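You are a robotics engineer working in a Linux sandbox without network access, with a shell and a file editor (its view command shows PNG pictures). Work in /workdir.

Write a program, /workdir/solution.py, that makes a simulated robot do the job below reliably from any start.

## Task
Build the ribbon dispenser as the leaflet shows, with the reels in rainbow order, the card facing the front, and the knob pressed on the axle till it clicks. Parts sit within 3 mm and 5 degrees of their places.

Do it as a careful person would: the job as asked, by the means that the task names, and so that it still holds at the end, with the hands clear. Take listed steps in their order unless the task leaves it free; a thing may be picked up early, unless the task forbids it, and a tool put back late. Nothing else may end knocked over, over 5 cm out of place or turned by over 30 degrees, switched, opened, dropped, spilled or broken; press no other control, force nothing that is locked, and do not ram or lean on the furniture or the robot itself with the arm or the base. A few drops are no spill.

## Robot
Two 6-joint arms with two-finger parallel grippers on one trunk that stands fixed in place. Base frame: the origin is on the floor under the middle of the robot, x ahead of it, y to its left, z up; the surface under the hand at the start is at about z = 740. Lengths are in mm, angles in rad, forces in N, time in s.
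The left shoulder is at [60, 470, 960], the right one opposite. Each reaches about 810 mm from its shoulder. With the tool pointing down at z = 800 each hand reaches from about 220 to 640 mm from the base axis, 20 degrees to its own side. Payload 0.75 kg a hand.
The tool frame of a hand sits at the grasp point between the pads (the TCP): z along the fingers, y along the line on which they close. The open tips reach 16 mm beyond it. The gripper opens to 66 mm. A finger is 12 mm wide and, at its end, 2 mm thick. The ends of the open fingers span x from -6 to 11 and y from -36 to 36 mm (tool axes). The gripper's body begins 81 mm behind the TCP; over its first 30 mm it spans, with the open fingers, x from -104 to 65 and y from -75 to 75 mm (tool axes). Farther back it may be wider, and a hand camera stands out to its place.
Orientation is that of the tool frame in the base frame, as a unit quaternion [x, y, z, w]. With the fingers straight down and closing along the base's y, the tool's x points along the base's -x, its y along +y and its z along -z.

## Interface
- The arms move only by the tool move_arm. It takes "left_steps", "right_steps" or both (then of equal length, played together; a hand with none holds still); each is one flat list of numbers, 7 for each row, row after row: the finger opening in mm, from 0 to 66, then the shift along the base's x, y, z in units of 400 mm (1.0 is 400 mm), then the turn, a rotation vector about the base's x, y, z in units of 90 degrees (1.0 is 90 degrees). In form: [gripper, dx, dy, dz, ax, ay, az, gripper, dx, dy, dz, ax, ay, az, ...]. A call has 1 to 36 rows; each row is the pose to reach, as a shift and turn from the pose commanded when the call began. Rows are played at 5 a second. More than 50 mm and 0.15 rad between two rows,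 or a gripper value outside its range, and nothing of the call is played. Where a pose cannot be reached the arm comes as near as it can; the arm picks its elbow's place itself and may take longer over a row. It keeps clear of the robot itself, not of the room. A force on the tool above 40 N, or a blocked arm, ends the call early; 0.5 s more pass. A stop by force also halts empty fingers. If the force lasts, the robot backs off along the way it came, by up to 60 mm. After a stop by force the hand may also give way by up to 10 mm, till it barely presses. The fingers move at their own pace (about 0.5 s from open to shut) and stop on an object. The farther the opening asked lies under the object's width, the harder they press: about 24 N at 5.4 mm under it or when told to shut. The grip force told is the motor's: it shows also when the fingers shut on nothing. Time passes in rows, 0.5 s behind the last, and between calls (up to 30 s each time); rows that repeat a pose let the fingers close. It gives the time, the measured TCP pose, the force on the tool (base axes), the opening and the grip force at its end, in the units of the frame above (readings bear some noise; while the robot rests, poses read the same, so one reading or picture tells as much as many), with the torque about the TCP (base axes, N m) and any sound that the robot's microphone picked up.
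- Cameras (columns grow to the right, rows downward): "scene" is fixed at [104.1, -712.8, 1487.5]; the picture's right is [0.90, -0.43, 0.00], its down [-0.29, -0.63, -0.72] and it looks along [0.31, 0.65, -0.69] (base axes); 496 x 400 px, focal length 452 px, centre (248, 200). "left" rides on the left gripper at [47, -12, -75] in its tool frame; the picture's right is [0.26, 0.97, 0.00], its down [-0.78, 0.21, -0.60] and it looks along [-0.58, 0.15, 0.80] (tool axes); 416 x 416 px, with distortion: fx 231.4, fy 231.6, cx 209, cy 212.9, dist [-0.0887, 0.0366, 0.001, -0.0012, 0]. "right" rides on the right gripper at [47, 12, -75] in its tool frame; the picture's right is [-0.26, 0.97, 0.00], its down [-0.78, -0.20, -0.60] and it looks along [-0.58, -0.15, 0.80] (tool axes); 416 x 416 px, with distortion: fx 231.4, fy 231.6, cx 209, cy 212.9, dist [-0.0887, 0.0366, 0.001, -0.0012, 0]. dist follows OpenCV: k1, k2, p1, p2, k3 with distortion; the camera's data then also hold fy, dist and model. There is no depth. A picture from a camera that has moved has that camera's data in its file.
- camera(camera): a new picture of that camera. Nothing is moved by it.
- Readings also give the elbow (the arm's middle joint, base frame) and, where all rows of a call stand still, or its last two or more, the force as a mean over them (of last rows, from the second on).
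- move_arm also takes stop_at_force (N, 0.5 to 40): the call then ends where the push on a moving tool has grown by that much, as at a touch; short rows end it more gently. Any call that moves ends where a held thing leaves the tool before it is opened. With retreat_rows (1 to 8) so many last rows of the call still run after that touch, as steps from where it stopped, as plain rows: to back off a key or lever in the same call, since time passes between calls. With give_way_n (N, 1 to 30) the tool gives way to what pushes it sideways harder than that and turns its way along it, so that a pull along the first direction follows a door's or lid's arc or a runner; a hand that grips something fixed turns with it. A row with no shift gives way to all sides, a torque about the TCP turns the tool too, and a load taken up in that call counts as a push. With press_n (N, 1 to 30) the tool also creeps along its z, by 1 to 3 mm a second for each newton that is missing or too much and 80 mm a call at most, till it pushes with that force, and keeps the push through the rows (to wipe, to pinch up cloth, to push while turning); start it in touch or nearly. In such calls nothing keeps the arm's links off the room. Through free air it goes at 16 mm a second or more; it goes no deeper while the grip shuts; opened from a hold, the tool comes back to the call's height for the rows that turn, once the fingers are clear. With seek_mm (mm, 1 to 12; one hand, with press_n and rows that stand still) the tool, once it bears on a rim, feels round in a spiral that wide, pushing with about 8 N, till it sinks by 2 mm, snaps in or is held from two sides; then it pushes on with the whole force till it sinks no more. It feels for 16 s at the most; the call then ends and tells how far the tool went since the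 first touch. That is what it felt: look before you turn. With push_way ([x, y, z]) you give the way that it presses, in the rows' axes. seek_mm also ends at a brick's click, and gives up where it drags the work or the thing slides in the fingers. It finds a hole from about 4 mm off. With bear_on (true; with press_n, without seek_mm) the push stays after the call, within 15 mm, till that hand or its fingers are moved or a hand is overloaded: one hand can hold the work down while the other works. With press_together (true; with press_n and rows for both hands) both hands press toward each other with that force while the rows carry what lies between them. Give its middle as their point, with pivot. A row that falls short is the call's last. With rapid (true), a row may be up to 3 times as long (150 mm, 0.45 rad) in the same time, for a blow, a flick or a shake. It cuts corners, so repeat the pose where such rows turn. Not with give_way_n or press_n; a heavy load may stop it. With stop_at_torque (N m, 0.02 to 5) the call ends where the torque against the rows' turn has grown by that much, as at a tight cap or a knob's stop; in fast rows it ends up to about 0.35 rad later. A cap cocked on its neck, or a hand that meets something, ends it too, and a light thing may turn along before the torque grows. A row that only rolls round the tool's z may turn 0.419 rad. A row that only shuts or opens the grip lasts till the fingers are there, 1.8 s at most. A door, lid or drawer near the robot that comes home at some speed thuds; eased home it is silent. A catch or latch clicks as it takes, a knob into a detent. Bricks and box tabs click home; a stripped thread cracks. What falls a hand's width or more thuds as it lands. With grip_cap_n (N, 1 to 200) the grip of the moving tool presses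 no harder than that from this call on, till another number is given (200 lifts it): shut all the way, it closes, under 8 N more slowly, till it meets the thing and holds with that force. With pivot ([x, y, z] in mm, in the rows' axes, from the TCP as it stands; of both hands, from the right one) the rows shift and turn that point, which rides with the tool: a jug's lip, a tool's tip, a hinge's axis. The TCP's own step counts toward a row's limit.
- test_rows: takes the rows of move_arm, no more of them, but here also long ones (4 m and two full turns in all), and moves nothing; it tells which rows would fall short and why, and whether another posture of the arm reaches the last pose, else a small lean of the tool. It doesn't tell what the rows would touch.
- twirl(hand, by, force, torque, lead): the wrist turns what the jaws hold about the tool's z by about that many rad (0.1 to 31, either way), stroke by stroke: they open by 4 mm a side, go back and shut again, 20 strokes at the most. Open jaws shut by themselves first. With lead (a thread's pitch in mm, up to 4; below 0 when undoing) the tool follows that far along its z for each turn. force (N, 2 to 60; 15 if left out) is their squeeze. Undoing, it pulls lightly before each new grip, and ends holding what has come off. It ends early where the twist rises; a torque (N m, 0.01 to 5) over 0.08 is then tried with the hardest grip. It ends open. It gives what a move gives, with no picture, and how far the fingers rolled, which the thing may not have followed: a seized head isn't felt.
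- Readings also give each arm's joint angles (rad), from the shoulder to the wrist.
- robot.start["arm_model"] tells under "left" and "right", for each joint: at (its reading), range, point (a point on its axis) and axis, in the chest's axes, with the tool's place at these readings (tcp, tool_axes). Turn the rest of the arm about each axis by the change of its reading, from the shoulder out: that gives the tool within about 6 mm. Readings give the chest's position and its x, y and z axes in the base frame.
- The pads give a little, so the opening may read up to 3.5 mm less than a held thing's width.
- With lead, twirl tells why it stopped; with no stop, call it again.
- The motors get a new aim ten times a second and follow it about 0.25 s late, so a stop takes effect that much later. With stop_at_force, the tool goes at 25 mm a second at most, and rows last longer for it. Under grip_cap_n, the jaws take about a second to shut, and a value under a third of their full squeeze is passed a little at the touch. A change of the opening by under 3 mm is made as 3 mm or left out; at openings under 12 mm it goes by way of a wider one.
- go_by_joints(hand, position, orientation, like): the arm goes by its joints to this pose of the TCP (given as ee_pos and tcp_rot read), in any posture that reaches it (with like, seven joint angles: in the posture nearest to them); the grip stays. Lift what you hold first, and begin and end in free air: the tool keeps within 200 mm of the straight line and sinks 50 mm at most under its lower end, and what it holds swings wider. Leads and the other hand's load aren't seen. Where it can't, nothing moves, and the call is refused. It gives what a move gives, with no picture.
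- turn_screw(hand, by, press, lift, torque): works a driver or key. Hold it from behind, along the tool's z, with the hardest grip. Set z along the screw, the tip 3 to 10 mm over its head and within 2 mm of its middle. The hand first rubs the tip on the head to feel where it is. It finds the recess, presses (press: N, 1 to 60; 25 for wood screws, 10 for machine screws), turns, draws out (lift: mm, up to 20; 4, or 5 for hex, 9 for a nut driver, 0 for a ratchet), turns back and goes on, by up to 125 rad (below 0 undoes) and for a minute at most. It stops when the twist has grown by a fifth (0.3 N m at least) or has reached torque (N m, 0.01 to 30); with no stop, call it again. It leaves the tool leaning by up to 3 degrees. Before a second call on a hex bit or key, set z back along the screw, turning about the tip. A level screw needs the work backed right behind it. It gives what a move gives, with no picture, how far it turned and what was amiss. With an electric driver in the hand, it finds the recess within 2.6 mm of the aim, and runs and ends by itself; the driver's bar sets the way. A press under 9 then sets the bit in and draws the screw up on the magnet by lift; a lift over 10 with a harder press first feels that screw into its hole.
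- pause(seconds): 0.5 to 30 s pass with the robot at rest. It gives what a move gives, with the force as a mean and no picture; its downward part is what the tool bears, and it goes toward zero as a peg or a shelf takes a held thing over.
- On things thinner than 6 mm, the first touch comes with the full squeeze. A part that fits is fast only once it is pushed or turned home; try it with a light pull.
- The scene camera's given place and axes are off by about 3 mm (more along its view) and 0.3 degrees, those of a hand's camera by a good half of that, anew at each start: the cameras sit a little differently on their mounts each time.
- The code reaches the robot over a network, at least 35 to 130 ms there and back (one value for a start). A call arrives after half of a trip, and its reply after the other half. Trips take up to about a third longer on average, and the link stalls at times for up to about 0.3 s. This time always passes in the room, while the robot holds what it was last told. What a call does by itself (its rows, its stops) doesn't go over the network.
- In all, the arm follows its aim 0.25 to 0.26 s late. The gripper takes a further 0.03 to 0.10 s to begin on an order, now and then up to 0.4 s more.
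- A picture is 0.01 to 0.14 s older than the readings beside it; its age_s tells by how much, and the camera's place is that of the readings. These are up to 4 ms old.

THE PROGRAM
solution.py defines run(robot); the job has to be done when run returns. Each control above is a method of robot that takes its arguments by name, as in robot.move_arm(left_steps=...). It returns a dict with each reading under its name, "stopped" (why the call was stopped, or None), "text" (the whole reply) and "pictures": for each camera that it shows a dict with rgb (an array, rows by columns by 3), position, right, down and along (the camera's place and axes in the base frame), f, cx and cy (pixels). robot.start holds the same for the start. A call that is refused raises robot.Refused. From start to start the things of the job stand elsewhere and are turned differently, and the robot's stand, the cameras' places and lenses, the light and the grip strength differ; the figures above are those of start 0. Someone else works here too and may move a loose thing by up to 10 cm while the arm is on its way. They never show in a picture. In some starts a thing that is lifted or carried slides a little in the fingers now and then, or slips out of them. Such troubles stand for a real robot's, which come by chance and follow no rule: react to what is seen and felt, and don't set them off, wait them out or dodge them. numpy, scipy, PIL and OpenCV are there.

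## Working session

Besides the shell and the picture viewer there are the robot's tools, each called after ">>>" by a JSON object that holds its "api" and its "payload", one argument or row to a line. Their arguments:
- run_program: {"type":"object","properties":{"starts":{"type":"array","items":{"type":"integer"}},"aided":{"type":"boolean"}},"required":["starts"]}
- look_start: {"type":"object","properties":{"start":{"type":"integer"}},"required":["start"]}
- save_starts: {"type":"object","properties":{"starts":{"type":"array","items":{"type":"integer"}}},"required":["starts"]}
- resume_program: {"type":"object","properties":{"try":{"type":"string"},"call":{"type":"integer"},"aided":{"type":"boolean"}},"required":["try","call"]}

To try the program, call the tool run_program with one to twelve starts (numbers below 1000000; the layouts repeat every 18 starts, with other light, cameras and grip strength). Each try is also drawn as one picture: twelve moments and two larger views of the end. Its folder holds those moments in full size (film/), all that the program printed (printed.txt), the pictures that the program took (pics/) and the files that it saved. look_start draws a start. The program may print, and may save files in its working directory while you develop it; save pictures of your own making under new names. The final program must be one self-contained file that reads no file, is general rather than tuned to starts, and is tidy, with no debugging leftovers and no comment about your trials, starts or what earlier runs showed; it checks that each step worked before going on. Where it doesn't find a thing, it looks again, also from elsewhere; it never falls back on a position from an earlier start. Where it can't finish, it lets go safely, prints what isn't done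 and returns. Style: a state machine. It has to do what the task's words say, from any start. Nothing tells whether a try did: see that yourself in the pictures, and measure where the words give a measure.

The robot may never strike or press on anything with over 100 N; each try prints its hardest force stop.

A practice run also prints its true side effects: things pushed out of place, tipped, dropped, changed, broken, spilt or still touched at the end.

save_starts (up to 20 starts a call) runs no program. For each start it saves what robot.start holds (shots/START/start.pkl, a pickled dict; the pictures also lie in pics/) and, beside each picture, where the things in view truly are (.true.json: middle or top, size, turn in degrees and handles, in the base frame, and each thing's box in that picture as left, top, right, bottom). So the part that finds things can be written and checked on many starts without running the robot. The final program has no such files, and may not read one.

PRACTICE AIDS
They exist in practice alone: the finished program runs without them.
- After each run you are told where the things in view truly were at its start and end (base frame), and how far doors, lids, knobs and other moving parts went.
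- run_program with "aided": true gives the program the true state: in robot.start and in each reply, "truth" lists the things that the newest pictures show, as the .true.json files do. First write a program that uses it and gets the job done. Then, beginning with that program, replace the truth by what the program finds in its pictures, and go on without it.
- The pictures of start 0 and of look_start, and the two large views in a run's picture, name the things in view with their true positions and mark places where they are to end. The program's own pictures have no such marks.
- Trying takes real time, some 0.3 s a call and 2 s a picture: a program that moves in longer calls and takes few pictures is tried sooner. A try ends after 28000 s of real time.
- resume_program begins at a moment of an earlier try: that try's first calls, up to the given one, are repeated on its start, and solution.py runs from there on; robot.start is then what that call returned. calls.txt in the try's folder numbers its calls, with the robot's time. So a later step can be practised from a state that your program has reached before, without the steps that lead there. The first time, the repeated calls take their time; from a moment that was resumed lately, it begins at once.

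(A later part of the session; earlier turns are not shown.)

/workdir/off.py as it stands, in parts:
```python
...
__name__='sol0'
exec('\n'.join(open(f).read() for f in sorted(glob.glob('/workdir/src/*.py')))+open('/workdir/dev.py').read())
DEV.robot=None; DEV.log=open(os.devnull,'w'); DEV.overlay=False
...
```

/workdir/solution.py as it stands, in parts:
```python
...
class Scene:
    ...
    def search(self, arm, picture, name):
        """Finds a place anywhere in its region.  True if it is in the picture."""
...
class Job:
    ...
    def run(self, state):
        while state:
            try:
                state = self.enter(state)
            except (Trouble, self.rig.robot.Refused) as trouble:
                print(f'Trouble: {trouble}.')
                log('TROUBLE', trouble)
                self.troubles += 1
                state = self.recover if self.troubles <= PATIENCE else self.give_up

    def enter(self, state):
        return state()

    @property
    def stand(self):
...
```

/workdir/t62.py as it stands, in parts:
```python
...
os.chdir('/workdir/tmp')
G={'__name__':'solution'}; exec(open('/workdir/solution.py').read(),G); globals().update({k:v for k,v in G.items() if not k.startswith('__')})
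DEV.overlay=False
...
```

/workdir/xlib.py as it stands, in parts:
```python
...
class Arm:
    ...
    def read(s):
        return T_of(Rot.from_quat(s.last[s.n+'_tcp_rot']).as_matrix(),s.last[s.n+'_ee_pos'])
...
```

```bash
cd /workdir; cat > build.py <<'E'
import sys,glob,re
"python3 build.py [final | dev [extra.py] [KEY=VALUE ...]]"
src='\n\n'.join(open(f).read() for f in sorted(glob.glob('/workdir/src/*.py')))
if sys.argv[1]!='final':
    src+=open('/workdir/dev.py').read()
    for a in sys.argv[2:]:
        src+='\n'+(open(a).read() if a.endswith('.py') else a)+'\n'
else:
    src=re.sub(r'(?m)^ +log\(.*\n','',src)
    for a,b in (('state = self.enter(state)','state = state()'),('    def enter(self, state):\n        return state()\n\n','')):
        assert src.count(a)==1,a; src=src.replace(a,b)
    assert not re.search(r'(?<![.\w])(log|show|showd)\(',src)
compile(src,'solution.py','exec')
open('/workdir/solution.py','w').write(src); print(len(src.split('\n')),'lines')
E
python3 build.py final; python3 -m pyflakes solution.py 2>&1 | head; awk 'length>140' solution.py | wc -l; cat src/a_geometry.py src/d_survey.py
```

```text
2045 lines
python3.13: No module named pyflakes
0
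"""Builds the ribbon dispenser with two arms and their hand cameras.

Everything is found by fitting edge models of the parts to the pictures.  The same pictures calibrate the
arms.  A state machine takes the leaflet's steps in order and checks each part where it has been put.
Lengths are in mm, angles in rad, poses are 4 x 4 matrices.
"""
from collections import namedtuple
from dataclasses import dataclass

import cv2
import numpy as np
from numpy.linalg import inv, norm
from scipy.optimize import linear_sum_assignment
from scipy.spatial import cKDTree
from scipy.spatial.transform import Rotation

TABLE = 740.0
DEG = np.pi / 180
X, Y, Z = np.eye(3)


class Trouble(Exception):
    """A step did not work."""


# ---------------------------------------------------------------- geometry

def unit(v):
    return np.asarray(v, float) / norm(v)


def dot(a, b):
    return (a * b).sum(-1)


def pose(rotation=None, position=(0, 0, 0)):
    T = np.eye(4)
    if rotation is not None:
        T[:3, :3] = rotation
    T[:3, 3] = position
    return T


def shift(x=0.0, y=0.0, z=0.0):
    return pose(None, (x, y, z))


def turn(vector):
    return pose(cv2.Rodrigues(np.array(vector, float))[0])


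def about(point, vector):
    """The turn about an axis through a point."""
    return shift(*point) @ turn(vector) @ shift(*-np.asarray(point))


def flat_pose(x, y, yaw, z=TABLE):
    """An upright pose, or an array of them."""
    T = np.zeros(np.shape(yaw) + (4, 4)) + np.eye(4)
    T[..., 0, 0], T[..., 0, 1], T[..., 1, 0], T[..., 1, 1] = np.cos(yaw), -np.sin(yaw), np.sin(yaw), np.cos(yaw)
    T[..., 0, 3], T[..., 1, 3], T[..., 2, 3] = x, y, z
    return T


def yaw_of(T):
    return np.arctan2(T[1, 0], T[0, 0])


def wrapped(angle):
    return (angle + np.pi) % (2 * np.pi) - np.pi


def rotation_vector(T):
    return Rotation.from_matrix(T[:3, :3]).as_rotvec()


def motion(d):
    """The pose that turns by d[:3] and shifts by d[3:]."""
    return shift(*d[3:]) @ turn(d[:3])


def difference(A, B):
    """The d with B = A @ motion(d)."""
    D = inv(A) @ B
    return np.r_[rotation_vector(D), D[:3, 3]]


def between(A, B, share):
    return A @ motion(difference(A, B) * share)


def apply(T, points):
    return np.asarray(points, float) @ T[:3, :3].T + T[:3, 3]


def spread(turns, shifts):
    """The covariance of a pose, from standard deviations in degrees and mm."""
    return np.diag(np.r_[np.ones(3) * turns * DEG, np.ones(3) * shifts] ** 2)


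def carried(cov, T):
    """The covariance of a pose that lies at T in a frame whose own pose has the given covariance."""
    J = np.zeros((6, 6))
    J[:3, :3] = J[3:, 3:] = T[:3, :3].T
    J[3:, :3] = T[:3, :3].T @ np.cross(np.eye(3), T[:3, 3]).T
    return J @ cov @ J.T


def hand_turn(heading, tilt):
    """Fingers down and tilted towards the heading, which is also where the camera looks."""
    return turn(Z * heading) @ turn(Y * (np.pi - tilt))


# ---------------------------------------------------------------- kinematics of an arm

UPPER_ARM, FOREARM, WRIST_TO_TCP, ELBOW_BEND = 305.9, 300.0, 199.7, 0.1974
JOINT_LOW = np.array([-3.05, -1.81, 0.04, -3.05, 0.25, -3.05])
JOINT_HIGH = np.array([3.05, 1.22, 3.10, 3.05, 2.19, 3.05])
FLANGE, TCP_TO_TIPS = turn(Y * np.pi / 2), shift(2.8, 0, 16)
EASY_REACH, TRUNK_FRONT, TRUNK_TOP = 588.0, 162.0, 862.0

# The hand's frame has the tool's axes, with its origin between the finger tips.  These balls cover the open hand.
HAND_BALLS = np.array([(0, s * y, z, radius) for s in (-1, 1) for y, z, radius in ((38, -12, 14), (47, -48, 26), (50, -100, 32))]
                      + [(0, 0, -100, 32), (46, 0, -95, 24), (-72, 0, -138, 42), (0, 0, -145, 40), (0, 0, -185, 40)], float)
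ARM_RADII = np.r_[HAND_BALLS[:, 3], [45] * 12]


def shoulder(side):
    return np.array([60.0, 470.0 * side, 960.0])


def forward(side, q):
    elbow = shift(*shoulder(side)) @ turn(Z * q[0]) @ turn(Y * (q[1] + ELBOW_BEND)) @ shift(z=UPPER_ARM)
    wrist = elbow @ turn(Y * (q[2] - ELBOW_BEND - np.pi / 2)) @ shift(FOREARM)
    return wrist @ turn(X * q[3]) @ turn(Y * q[4]) @ turn(X * q[5]) @ shift(WRIST_TO_TCP) @ FLANGE


def inverse(side, T):
    """The joints that put the TCP at T (one pose or many), and how far the wrist is then from the shoulder."""
    across, closing, along = T[..., :3, 0], T[..., :3, 1], T[..., :3, 2]
    x, y, z = np.moveaxis(T[..., :3, 3] - WRIST_TO_TCP * along - shoulder(side), -1, 0)
    stretch = np.sqrt(x * x + y * y + z * z)
    d = np.clip(stretch, 20, UPPER_ARM + FOREARM - 0.01)
    waist, lean = np.arctan2(y, x), np.arctan2(np.hypot(x, y), z)
    upper = lean - np.arccos((UPPER_ARM ** 2 + d * d - FOREARM ** 2) / (2 * UPPER_ARM * d)) - ELBOW_BEND
    fore = lean + np.arccos((FOREARM ** 2 + d * d - UPPER_ARM ** 2) / (2 * FOREARM * d))
    ahead = np.stack([np.cos(waist) * np.sin(fore), np.sin(waist) * np.sin(fore), np.cos(fore)], -1)
    left = np.stack([-np.sin(waist), np.cos(waist), 0 * waist], -1)
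    roll = np.arctan2(dot(left, along), -dot(np.cross(ahead, left), along))
    pitch = np.arccos(np.clip(dot(ahead, along), -1, 1))
    return np.stack([waist, upper, fore - upper, roll, pitch, np.arctan2(dot(ahead, closing), -dot(ahead, across))], -1), stretch


def hand_balls(T):
    return HAND_BALLS[:, :3] @ np.swapaxes(T[..., :3, :3], -1, -2) + T[..., None, :3, 3]


def arm_balls(side, T):
    """The middles of balls that cover an arm whose hand is at T (one pose or many)."""
    tcp = T @ inv(TCP_TO_TIPS)
    waist, lean = np.moveaxis(inverse(side, tcp)[0][..., :2] + (0, ELBOW_BEND), -1, 0)
    upper = UPPER_ARM * np.stack([np.cos(waist) * np.sin(lean), np.sin(waist) * np.sin(lean), np.cos(lean)], -1)
    elbow, wrist = shoulder(side) + upper, tcp[..., :3, 3] - WRIST_TO_TCP * tcp[..., :3, 2]
    return np.concatenate([hand_balls(T), np.linspace(wrist, elbow, 8, axis=-2),
                           np.linspace(elbow, elbow - upper, 6, axis=-2)[..., 1:5, :]], -2)


def apart(side, T, other):
    """The gap between an arm whose hand is at T (one pose or many) and the other arm."""
    gaps = norm(arm_balls(side, T)[..., None, :] - arm_balls(-side, other)[..., None, :, :], axis=-1)
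    return (gaps - ARM_RADII - ARM_RADII[:, None]).min((-1, -2))


def margin(side, T):
    """By how many mm the finger tips are within easy reach at T.  A joint near its limit counts as no reach."""
    q, stretch = inverse(side, T @ inv(TCP_TO_TIPS))
    free = np.minimum(q - JOINT_LOW, JOINT_HIGH - q).min(-1) - 0.12
    balls = hand_balls(T)
    trunk = (np.maximum(balls[..., 0] - TRUNK_FRONT, balls[..., 2] - TRUNK_TOP) - HAND_BALLS[:, 3]).min(-1)
    return np.min([EASY_REACH - stretch, stretch - 240, free * 300, trunk - 10], 0)
# ---------------------------------------------------------------- calibration

HEIGHTS = {'stand': TABLE + STAND_FEET, 'left mat': TABLE, 'right mat': TABLE}
PASSING = np.r_[[0.002] * 3, [0.4] * 3]


class Survey:
    """A Kalman filter over the arms' errors and the places of the stand and the mats.

    An arm has six joint offsets, a lasting error of the hand's pose, and a passing one that is new in each
    picture.  A place has x, y, yaw and z.
    """

    def __init__(self):
        arm = np.r_[[0.03] * 6, [0.003] * 3, [0.7] * 3, PASSING]
        sigmas = {'left': arm, 'right': arm, **{name: [100, 100, 1, 0.4] for name in HEIGHTS}}
        ends = np.cumsum([len(s) for s in sigmas.values()])
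        self.index = {name: np.arange(end - len(sigmas[name]), end) for name, end in zip(sigmas, ends)}
        self.x, self.P = np.zeros(ends[-1]), np.diag(np.concatenate(list(sigmas.values())) ** 2)

    def reset(self, index, values, sigmas):
        self.x[index] = values
        self.P[index] = self.P[:, index] = 0
        self.P[index, index] = np.square(sigmas)

    def put(self, name, T, shifts, turns):
        """Assumes a place to be near T, within so many mm and degrees."""
        self.reset(self.index[name][:3], [T[0, 3], T[1, 3], yaw_of(T)], [shifts, shifts, turns * DEG])

    def loosen(self, name, shifts, turns):
        index = self.index[name][:3]
        self.P[index, index] += np.square([shifts, shifts, turns * DEG])

    def place(self, name, x=None):
        values = (self.x if x is None else x)[self.index[name]]
        return flat_pose(*values[:3], HEIGHTS[name] + values[3])

    def hand(self, arm, reading, x=None):
        """Where the finger tips truly are when the TCP reads so."""
        e = (self.x if x is None else x)[self.index[arm.name]]
        return forward(arm.side, inverse(arm.side, reading)[0] + e[:6]) @ TCP_TO_TIPS @ motion(e[6:12] + e[12:])

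    def reading(self, arm, hand):
        e = self.x[self.index[arm.name]]
        return forward(arm.side, inverse(arm.side, hand @ inv(TCP_TO_TIPS @ motion(e[6:12] + e[12:])))[0] - e[:6])

    def new_picture(self, arm):
        self.reset(self.index[arm.name][12:], 0, PASSING)

    def predict(self, arm, name, x):
        """A place's pose in the frame of the arm's camera, and its derivative by the state."""
        def seen(state):
            return inv(self.hand(arm, arm.reading, state) @ arm.mount) @ self.place(name, state)
        T, J = seen(x), np.zeros((6, len(x)))
        for k in np.r_[self.index[arm.name], self.index[name]]:
            J[:, k] = difference(T, seen(x + 1e-4 * (np.arange(len(x)) == k))) * 1e4
        return T, J

    def expect(self, arm, name):
        T, J = self.predict(arm, name, self.x)
        return T, J @ self.P @ J.T

    def absorb(self, arm, name, prior, cov, fit):
        """Takes in what a fit has added to its prior."""
        information = inv(fit.cov) - inv(cov)
        pull, x = inv(cov) @ difference(prior, fit.pose), self.x
        for _ in range(2):
            T, J = self.predict(arm, name, x)
            gain = self.P @ J.T @ inv(np.eye(6) + information @ J @ self.P @ J.T)
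            x = self.x + gain @ (pull + information @ (difference(T, fit.pose) + J @ (x - self.x)))
        P = self.P - gain @ information @ J @ self.P
        self.x, self.P = x, (P + P.T) / 2
```

```bash
cd /workdir; cat src/e_arm.py; sed -n 120,210p src/f_plan.py
```

```text
# ---------------------------------------------------------------- the arms

WIDE, FREE_AIR, NO_LOAD = 66.0, 880.0, np.zeros((0, 3))
DETOURS = [(-70, 70, 30), (-100, 0, 30), (0, 110, 30), (70, 90, 30), (-100, 160, 60), (-150, 60, 60), (0, 220, 60)]


def offset(A, B):
    """The turn and the shift from A to B, in the base's axes."""
    return np.r_[rotation_vector(B @ inv(A)), B[:3, 3] - A[:3, 3]]


def moved(T, d):
    return pose(turn(d[:3])[:3, :3] @ T[:3, :3], T[:3, 3] + d[3:])


def raised(T, height):
    return shift(z=height) @ T


def swayed(hand, point, way, line=Z):
    """The hand's pose when it has swung a point across a line about the wrist, which is the nimblest joint."""
    wrist = apply(hand @ inv(TCP_TO_TIPS), -Z * WRIST_TO_TCP)
    return about(wrist, np.cross(way, line) / ((wrist - point) @ line)) @ hand


def steps_between(A, B, step, turning=0.12):
    d = offset(A, B)
    n = int(max(norm(d[3:]) / step, norm(d[:3]) / turning)) + 1
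    return [moved(A, d * k / n) for k in range(1, n + 1)]


class Rig:
    """The robot with its two arms."""

    def __init__(self, robot):
        self.robot, self.survey, self.reply, self.settled, self.clicks = robot, Survey(), robot.start, False, 0
        self.left, self.right = self.arms = Arm(self, 'left', 1), Arm(self, 'right', -1)

    def note(self, reply, settled=False):
        self.reply, self.settled = reply, settled
        self.clicks += any(sound in str(reply.get('heard')) for sound in ('snap', 'click'))
        for arm in self.arms:
            arm.note(reply)

    def settle(self):
        """Lets the soft joints come to rest, so that the readings hold for the next pictures."""
        if not self.settled:
            self.note(self.robot.pause(seconds=0.5), True)

    def play(self, paths, **options):
        """Plays equally long lists of commanded poses, one for each arm that moves.  False if it was cut short."""
        for first in range(0, len(next(iter(paths.values()))), 36):
            rows = {arm.name + '_steps': arm.rows(path[first:first + 36]) for arm, path in paths.items()}
            self.note(self.robot.move_arm(**rows, **options))
            whole = not self.reply['stopped']
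            for arm, path in paths.items():
                arm.command = path[first:first + 36][-1] if whole else arm.reading
                if whole and f'{arm.name} hand out of reach' in self.reply['text']:
                    arm.command = forward(arm.side, inverse(arm.side, arm.reading)[0] + arm.lead)
            if not whole:
                return False
        return True


class Arm:
    """An arm.  Goals are true poses of the finger tips; the reading and the command are the robot's own."""

    def __init__(self, rig, name, side):
        self.rig, self.name, self.side = rig, name, side
        self.note(rig.robot.start)
        self.command, self.lead, self.opening, self.load = self.reading, np.zeros(6), WIDE, NO_LOAD
        self.mount, self.mount_cov = CAMERA_MOUNT[side], spread(0.25, [1.5, 1.5, 4])

    def note(self, reply):
        self.reading = pose(Rotation.from_quat(reply[self.name + '_tcp_rot']).as_matrix(), reply[self.name + '_ee_pos'])
        self.width, self.force = reply[self.name + '_grip_width'], np.array(reply[self.name + '_wrist_force'])

    @property
    def hand(self):
        return self.rig.survey.hand(self, self.reading)

    @property
    def empty(self):
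        return self.width < 0.25

    @property
    def other(self):
        return self.rig.right if self is self.rig.left else self.rig.left

    @property
    def camera(self):
        return self.hand @ self.mount

    def rows(self, path):
        d = np.array([offset(self.command, T) for T in path])
        return np.c_[np.full(len(d), self.opening), d[:, 3:] / 400, d[:, :3] / (np.pi / 2)].ravel().tolist()

    def play(self, path, **options):
        return self.rig.play({self: path}, **options)

    def grip(self, opening, rows=3):
        self.opening, self.load = opening, NO_LOAD
        self.play([self.command] * rows)

    def pinch(self, width, name):
        """Shuts the fingers on a thing of that width.  The pads give a little."""
        self.grip(0, 4)
        if self.empty or not width - 3.6 < self.width < width:
            raise Trouble(f'the {name} was missed')

    def restate(self):
        """Gives the command as a pose, since rows count from a pose that the robot does not tell."""
        reply = self.rig.robot.go_by_joints(hand=self.name, position=self.command[:3, 3].tolist(),
                                            orientation=Rotation.from_matrix(self.command[:3, :3]).as_quat().tolist())
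        self.rig.note(reply)
        self.learn(1)

    def leg(self, start, end):
        """The commands from a pose to another by the joints.  Between the ends, hand and load keep high over the table."""
        def outline(T):
            return apply(T @ TCP_TO_TIPS, np.r_[self.load, [Y * WIDE / 2, -Y * WIDE / 2]])

        a, b = inverse(self.side, start)[0], inverse(self.side, end)[0]
        path, ends = [start], [outline(start), outline(end)]
        for share in np.linspace(0, 1, 121)[1:]:
            T = forward(self.side, a + (b - a) * share)
            points = outline(T)
            floor = min(FREE_AIR, *(P[:, 2].min() + 1.5 * norm((points - P)[:, :2], axis=1).max() for P in ends))
            T[2, 3] += max(floor - points[:, 2].min(), 0)
            d = offset(path[-1], T)
            if norm(d[3:]) > 28 or norm(d[:3]) > 0.09 or share == 1:
                path += steps_between(path[-1], T, 45, 0.14)
        return path[1:]

    def way_to(self, goal):
        """The commands that lead to a goal clear of the other arm, directly or round it; None if there are none."""
        start, end = self.command, self.rig.survey.reading(self, goal)
        for detour in [None] + [shift(x, y * self.side, z) @ T for x, y, z in DETOURS for T in (end, start)]:
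            if detour is None or margin(self.side, detour @ TCP_TO_TIPS) > 0:
                path = self.leg(start, end) if detour is None else self.leg(start, detour) + self.leg(detour, end)
                gaps = apart(self.side, np.array([start] + path) @ TCP_TO_TIPS, self.other.reading @ TCP_TO_TIPS)
                if gaps.min() > min(30, gaps[0] - 6, max(gaps[-1] - 6, 10)):
                    return path
        return None

    def travel(self, goal):
        """Goes through free air."""
        path = self.way_to(goal)
        if path is None:
            raise Trouble(f'the {self.name} arm does not get past the other')
        whole = self.play(path + path[-1:])
        self.learn(1)
        if not whole:
            raise Trouble(f'the {self.name} arm was stopped on its way')

    def aim(self, goal):
        """The command that brings the hand to the goal, given how far the joints have trailed of late.

        The shoulder has much friction, so where it has to turn back its lead is changed over at once.
        """
        now, end = (inverse(self.side, T)[0] for T in (self.reading, self.rig.survey.reading(self, goal)))
        if end[1] > now[1] + 0.004 and self.lead[1] < -0.02:
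            self.lead[1] = -0.01
        elif end[1] < now[1] - 0.008 and self.lead[1] > -0.026 and norm(offset(self.hand, goal)[3:]) > 6:
            self.lead[1] = -0.034
        return forward(self.side, np.clip(end + self.lead, JOINT_LOW, JOINT_HIGH))

    def learn(self, share):
        self.lead += share * (inverse(self.side, self.command)[0] - inverse(self.side, self.reading)[0] - self.lead)

    def glide(self, goal, step=12.0, **options):
        """Goes along a straight line.  After a short move much of the miss is chance, and counts for less."""
        length = norm(offset(self.hand, goal)[3:])
        path = steps_between(self.command, self.aim(goal), step, 0.07)
        whole = self.play(path + path[-1:], **options)
        self.learn(min(0.35 + length / 40, 1) if whole else 1)
        if not whole:
            raise Trouble(f'the {self.name} arm was stopped')

    def lower(self, goal, height, step=3.5, slant=np.zeros(3)):
        """Goes down to a height over the goal in short steps, since the joints are most exact while they keep moving.

        The way leans by the slant.  False if the hand is held up.
        """
        now, lead = self.hand[2, 3] - goal[2, 3], None
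        for level in np.linspace(now, height, max(int(np.ceil((now - height) / step)), 0) + 1)[1:]:
            level = min(level, now)
            self.glide(shift(*(Z * level + slant * (level - height))) @ goal)
            before, now = now, self.hand[2, 3] - goal[2, 3]
            if lead is None or now - level < 2 or before - now > 2.5:
                lead = self.lead.copy()
            elif now - level > 3.5 and before - now < 1.2:
                self.lead = lead
                return False
        return True

    def rock(self, goal, point, sways):
        """Aims at a goal, and from there swings a point aside by each of the sways."""
        aim = self.aim(goal)
        self.play([swayed(aim @ TCP_TO_TIPS, point, sway) @ inv(TCP_TO_TIPS) for sway in sways])

    def rise(self, *heights):
        start = self.hand
        for height in heights:
            self.glide(raised(start, height))

    def look(self):
        self.rig.settle()
        picture = Picture(self.rig.robot.camera(camera=self.name)['pictures'][self.name])
        self.rig.survey.new_picture(self)
        if self.opening == WIDE and self.mount_cov[5, 5] > 0.01:
            self.find_fingers(picture)
        picture.block(apply(inv(self.mount), cloud) for cloud in finger_bodies(self.width))
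        return picture

    def find_fingers(self, picture):
        """Refines the camera's place on the hand by the outlines of the open fingers."""
        edges, prior = Edges(*finger_edges(self.width)), inv(self.mount)
        starts = scattered(prior, self.mount_cov * 2, 4000)
        starts = starts[np.argsort(-picture.rate(edges, starts, 2))[:400:40]]
        fit = max((picture.fit(lambda T: edges, prior, self.mount_cov, start, (4, 3, 2, 2)) for start in starts),
                  key=lambda fit: fit.score)
        if fit.score > 0.72:
            self.mount, self.mount_cov = inv(fit.pose), fit.cov
class Floor:
    """The free part of the table between the mats, where the stand may go."""

    def __init__(self, left_mat, right_mat):
        self.mats = (left_mat, LEFT_MAT), (right_mat, RIGHT_MAT)
        self.front = min(apply(T, shape.corners)[:, 0].min() for T, shape in self.mats)
        self.back = left_mat[0, 3] + 140

    def room(self, stands):
        xs = stands[..., 0, :3] @ STAND.corners.T + stands[..., 0, 3:]
        return np.min([xs.min(-1) - self.front, self.back - xs.max(-1)]
                      + [clearance(stands, STAND, T, shape) - 12 for T, shape in self.mats], 0)

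    def sample(self, count):
        sides = [T[1, 3] for T, _ in self.mats]
        states = RANDOM.uniform([self.front + 55, sides[1] + 200, -np.pi], [self.front + 230, sides[0] - 200, np.pi], (count, 3))
        return states[self.room(flat_pose(*states.T, HEIGHTS['stand'])) > 0]


PLATE_HOLDS = [hold_at((end * 100.3, AXLE_Y, 40), 90 + 90 * end, tilt) for end in (-1, 1) for tilt in (-15, 0, 15, 30)]


def plan_drag(floor, stand, steps, sides):
    """The arm's side, its hold and the way for a drag towards a pose that suits as many of the next steps as can be.

    A step gives its margin for each of many poses of the stand.
    """
    states = floor.sample(20000)
    stands = flat_pose(*states.T, HEIGHTS['stand'])
    least, worth, goals = np.full(len(states), 25.0), np.zeros(len(states)), np.arange(len(states))
    for k, step in enumerate(steps):
        margins = step(stands[goals])
        goals, margins = goals[margins > 5], margins[margins > 5]
        if not len(goals):
            break
        least[goals] = np.minimum(least[goals], margins)
        worth[goals] = 100 + 30 * k + 4 * least[goals]
    goals = np.argsort(-worth)[:min(400, np.count_nonzero(worth))]
    if not len(goals):
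        raise Trouble('the stand has no place where the hands reach it')

    def ways(origins, ends):
        d = ends - origins
        d[..., 2] = wrapped(d[..., 2])
        return d

    lever = np.array([1, 1, 150])
    cost = (norm(ways(states[:, None], states[goals]) * lever, axis=2) - worth[goals]).min(1)
    cost = np.where(worth > 0, -worth, cost + 150)
    here = np.array([stand[0, 3], stand[1, 3], yaw_of(stand)])
    d = ways(here, states)
    cost += 0.15 * norm(d * lever, axis=1)
    paths = flat_pose(*(here + d * np.linspace(0, 1, 13)[:, None, None]).transpose(2, 0, 1), HEIGHTS['stand'])
    free = floor.room(paths).min(0) >= min(0, floor.room(stand)) - 1
    paths, cost, d = paths[:, free], cost[free], d[free]
    best = None
    for side in sides:
        for hold in PLATE_HOLDS:
            if free.any() and min(margin(side, raised(stand @ hold, up)) for up in (0, 60)) > 0:
                ease = np.minimum(margin(side, paths @ hold).min(0), margin(side, raised(paths[-1] @ hold, 60)))
                joints = inverse(side, paths @ hold @ inv(TCP_TO_TIPS))[0]
                ease[np.abs(np.diff(joints, axis=0)).max((0, 2)) > 1] = -1
                total = np.where(ease > 0, cost - np.minimum(ease, 25), np.inf)
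                if np.isfinite(total.min()) and (best is None or total.min() < best[0]):
                    best = total.min(), side, hold, here + d[total.argmin()]
    if best is None:
        raise Trouble('no hand can take hold of the stand')
    return best[1:]


def plan_handover(side, at, kind):
    """Where a part goes that a hand has at a pose, to meet the other hand, and the grip with which that takes it."""
    places = np.tile(np.eye(4), (30000, 1, 1))
    places[:, :3, :3] = Rotation.from_quat(RANDOM.standard_normal((len(places), 4))).as_matrix()
    places[:, :3, 3] = RANDOM.uniform([330, -60, 900], [440, 60, 960], (len(places), 3))
    givers = places @ inv(at)
    places = places[(margin(side, givers) > 20) & (givers[:, 2, 2] < 0)]
    options = []
    for grip in kind.grips():
        gaps = norm(hand_balls(inv(at))[:, None] - hand_balls(grip.hold), axis=2) - HAND_BALLS[:, 3] - HAND_BALLS[:, 3:]
        if grip.width == kind.width and gaps.min() > 12:
            takers = places @ grip.hold
            some = places[np.minimum(margin(-side, takers), margin(-side, takers @ shift(z=-70))) > 20]
            givers, takers = some @ inv(at), some @ grip.hold
            costs = 60 * np.maximum(givers[:, 2, 2], takers[:, 2, 2]) - np.minimum(apart(side, givers, takers), 30)
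            if len(costs):
                extra = 200 if grip.tilt is None else list(kind.holds).index(grip.tilt)
                options.append((costs.min() + extra, some[costs.argmin()], grip))
    if not options:
        raise Trouble('the other hand has no way to take over')
    return min(options, key=lambda option: option[0])[1:]
```

```bash
cd /workdir; python3 build.py final; cat ends.py; cat st.sh
```

```text
2045 lines
import sys,glob,json,numpy as np,cv2,os,re
from PIL import Image
# crops of the last hand picture of each try, round the stand
tiles=[]
for d in sorted(glob.glob('/workdir/runs/%s_start*'%sys.argv[1]),key=lambda d:int(d.split('start')[1])):
    f=sorted(glob.glob(d+'/pics/*_*t.png'),key=lambda p:int(os.path.basename(p).split('_')[0]))[-1]
    im=np.array(Image.open(f).convert('RGB'))[::-1,::-1]
    hsv=cv2.cvtColor(np.ascontiguousarray(im),cv2.COLOR_RGB2HSV)
    m=((hsv[...,1]>110)&(hsv[...,0]>35)&(hsv[...,0]<150)&(hsv[...,2]>50)).astype(np.float32); m[:215]=0
    b=cv2.GaussianBlur(m,(0,0),30); y,x=np.unravel_index(b.argmax(),b.shape)
    x=np.clip(x-5,120,296); y=np.clip(y+15,80,336)
    t=cv2.resize(np.ascontiguousarray(im[y-80:y+80,x-120:x+120]),None,fx=2,fy=2,interpolation=cv2.INTER_CUBIC)
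    cv2.putText(t,d.split('start')[1],(5,20),0,0.7,(255,0,255),2); tiles.append(t)
while len(tiles)%3: tiles.append(tiles[0]*0)
Image.fromarray(np.vstack([np.hstack(tiles[k:k+3]) for k in range(0,len(tiles),3)])).save('/workdir/tmp/m.png')
#!/bin/bash
# troubles and ends of a batch
for d in /workdir/runs/$1_start*; do echo "${d##*/}: $(grep -E 'TROUBLE|Traceback|FOUND' $d/log.txt | cut -c1-70 | tr '\n' ';' | cut -c1-420) | $(tail -2 $d/printed.txt | tr '\n' ' ' | cut -c1-90)"; done
```

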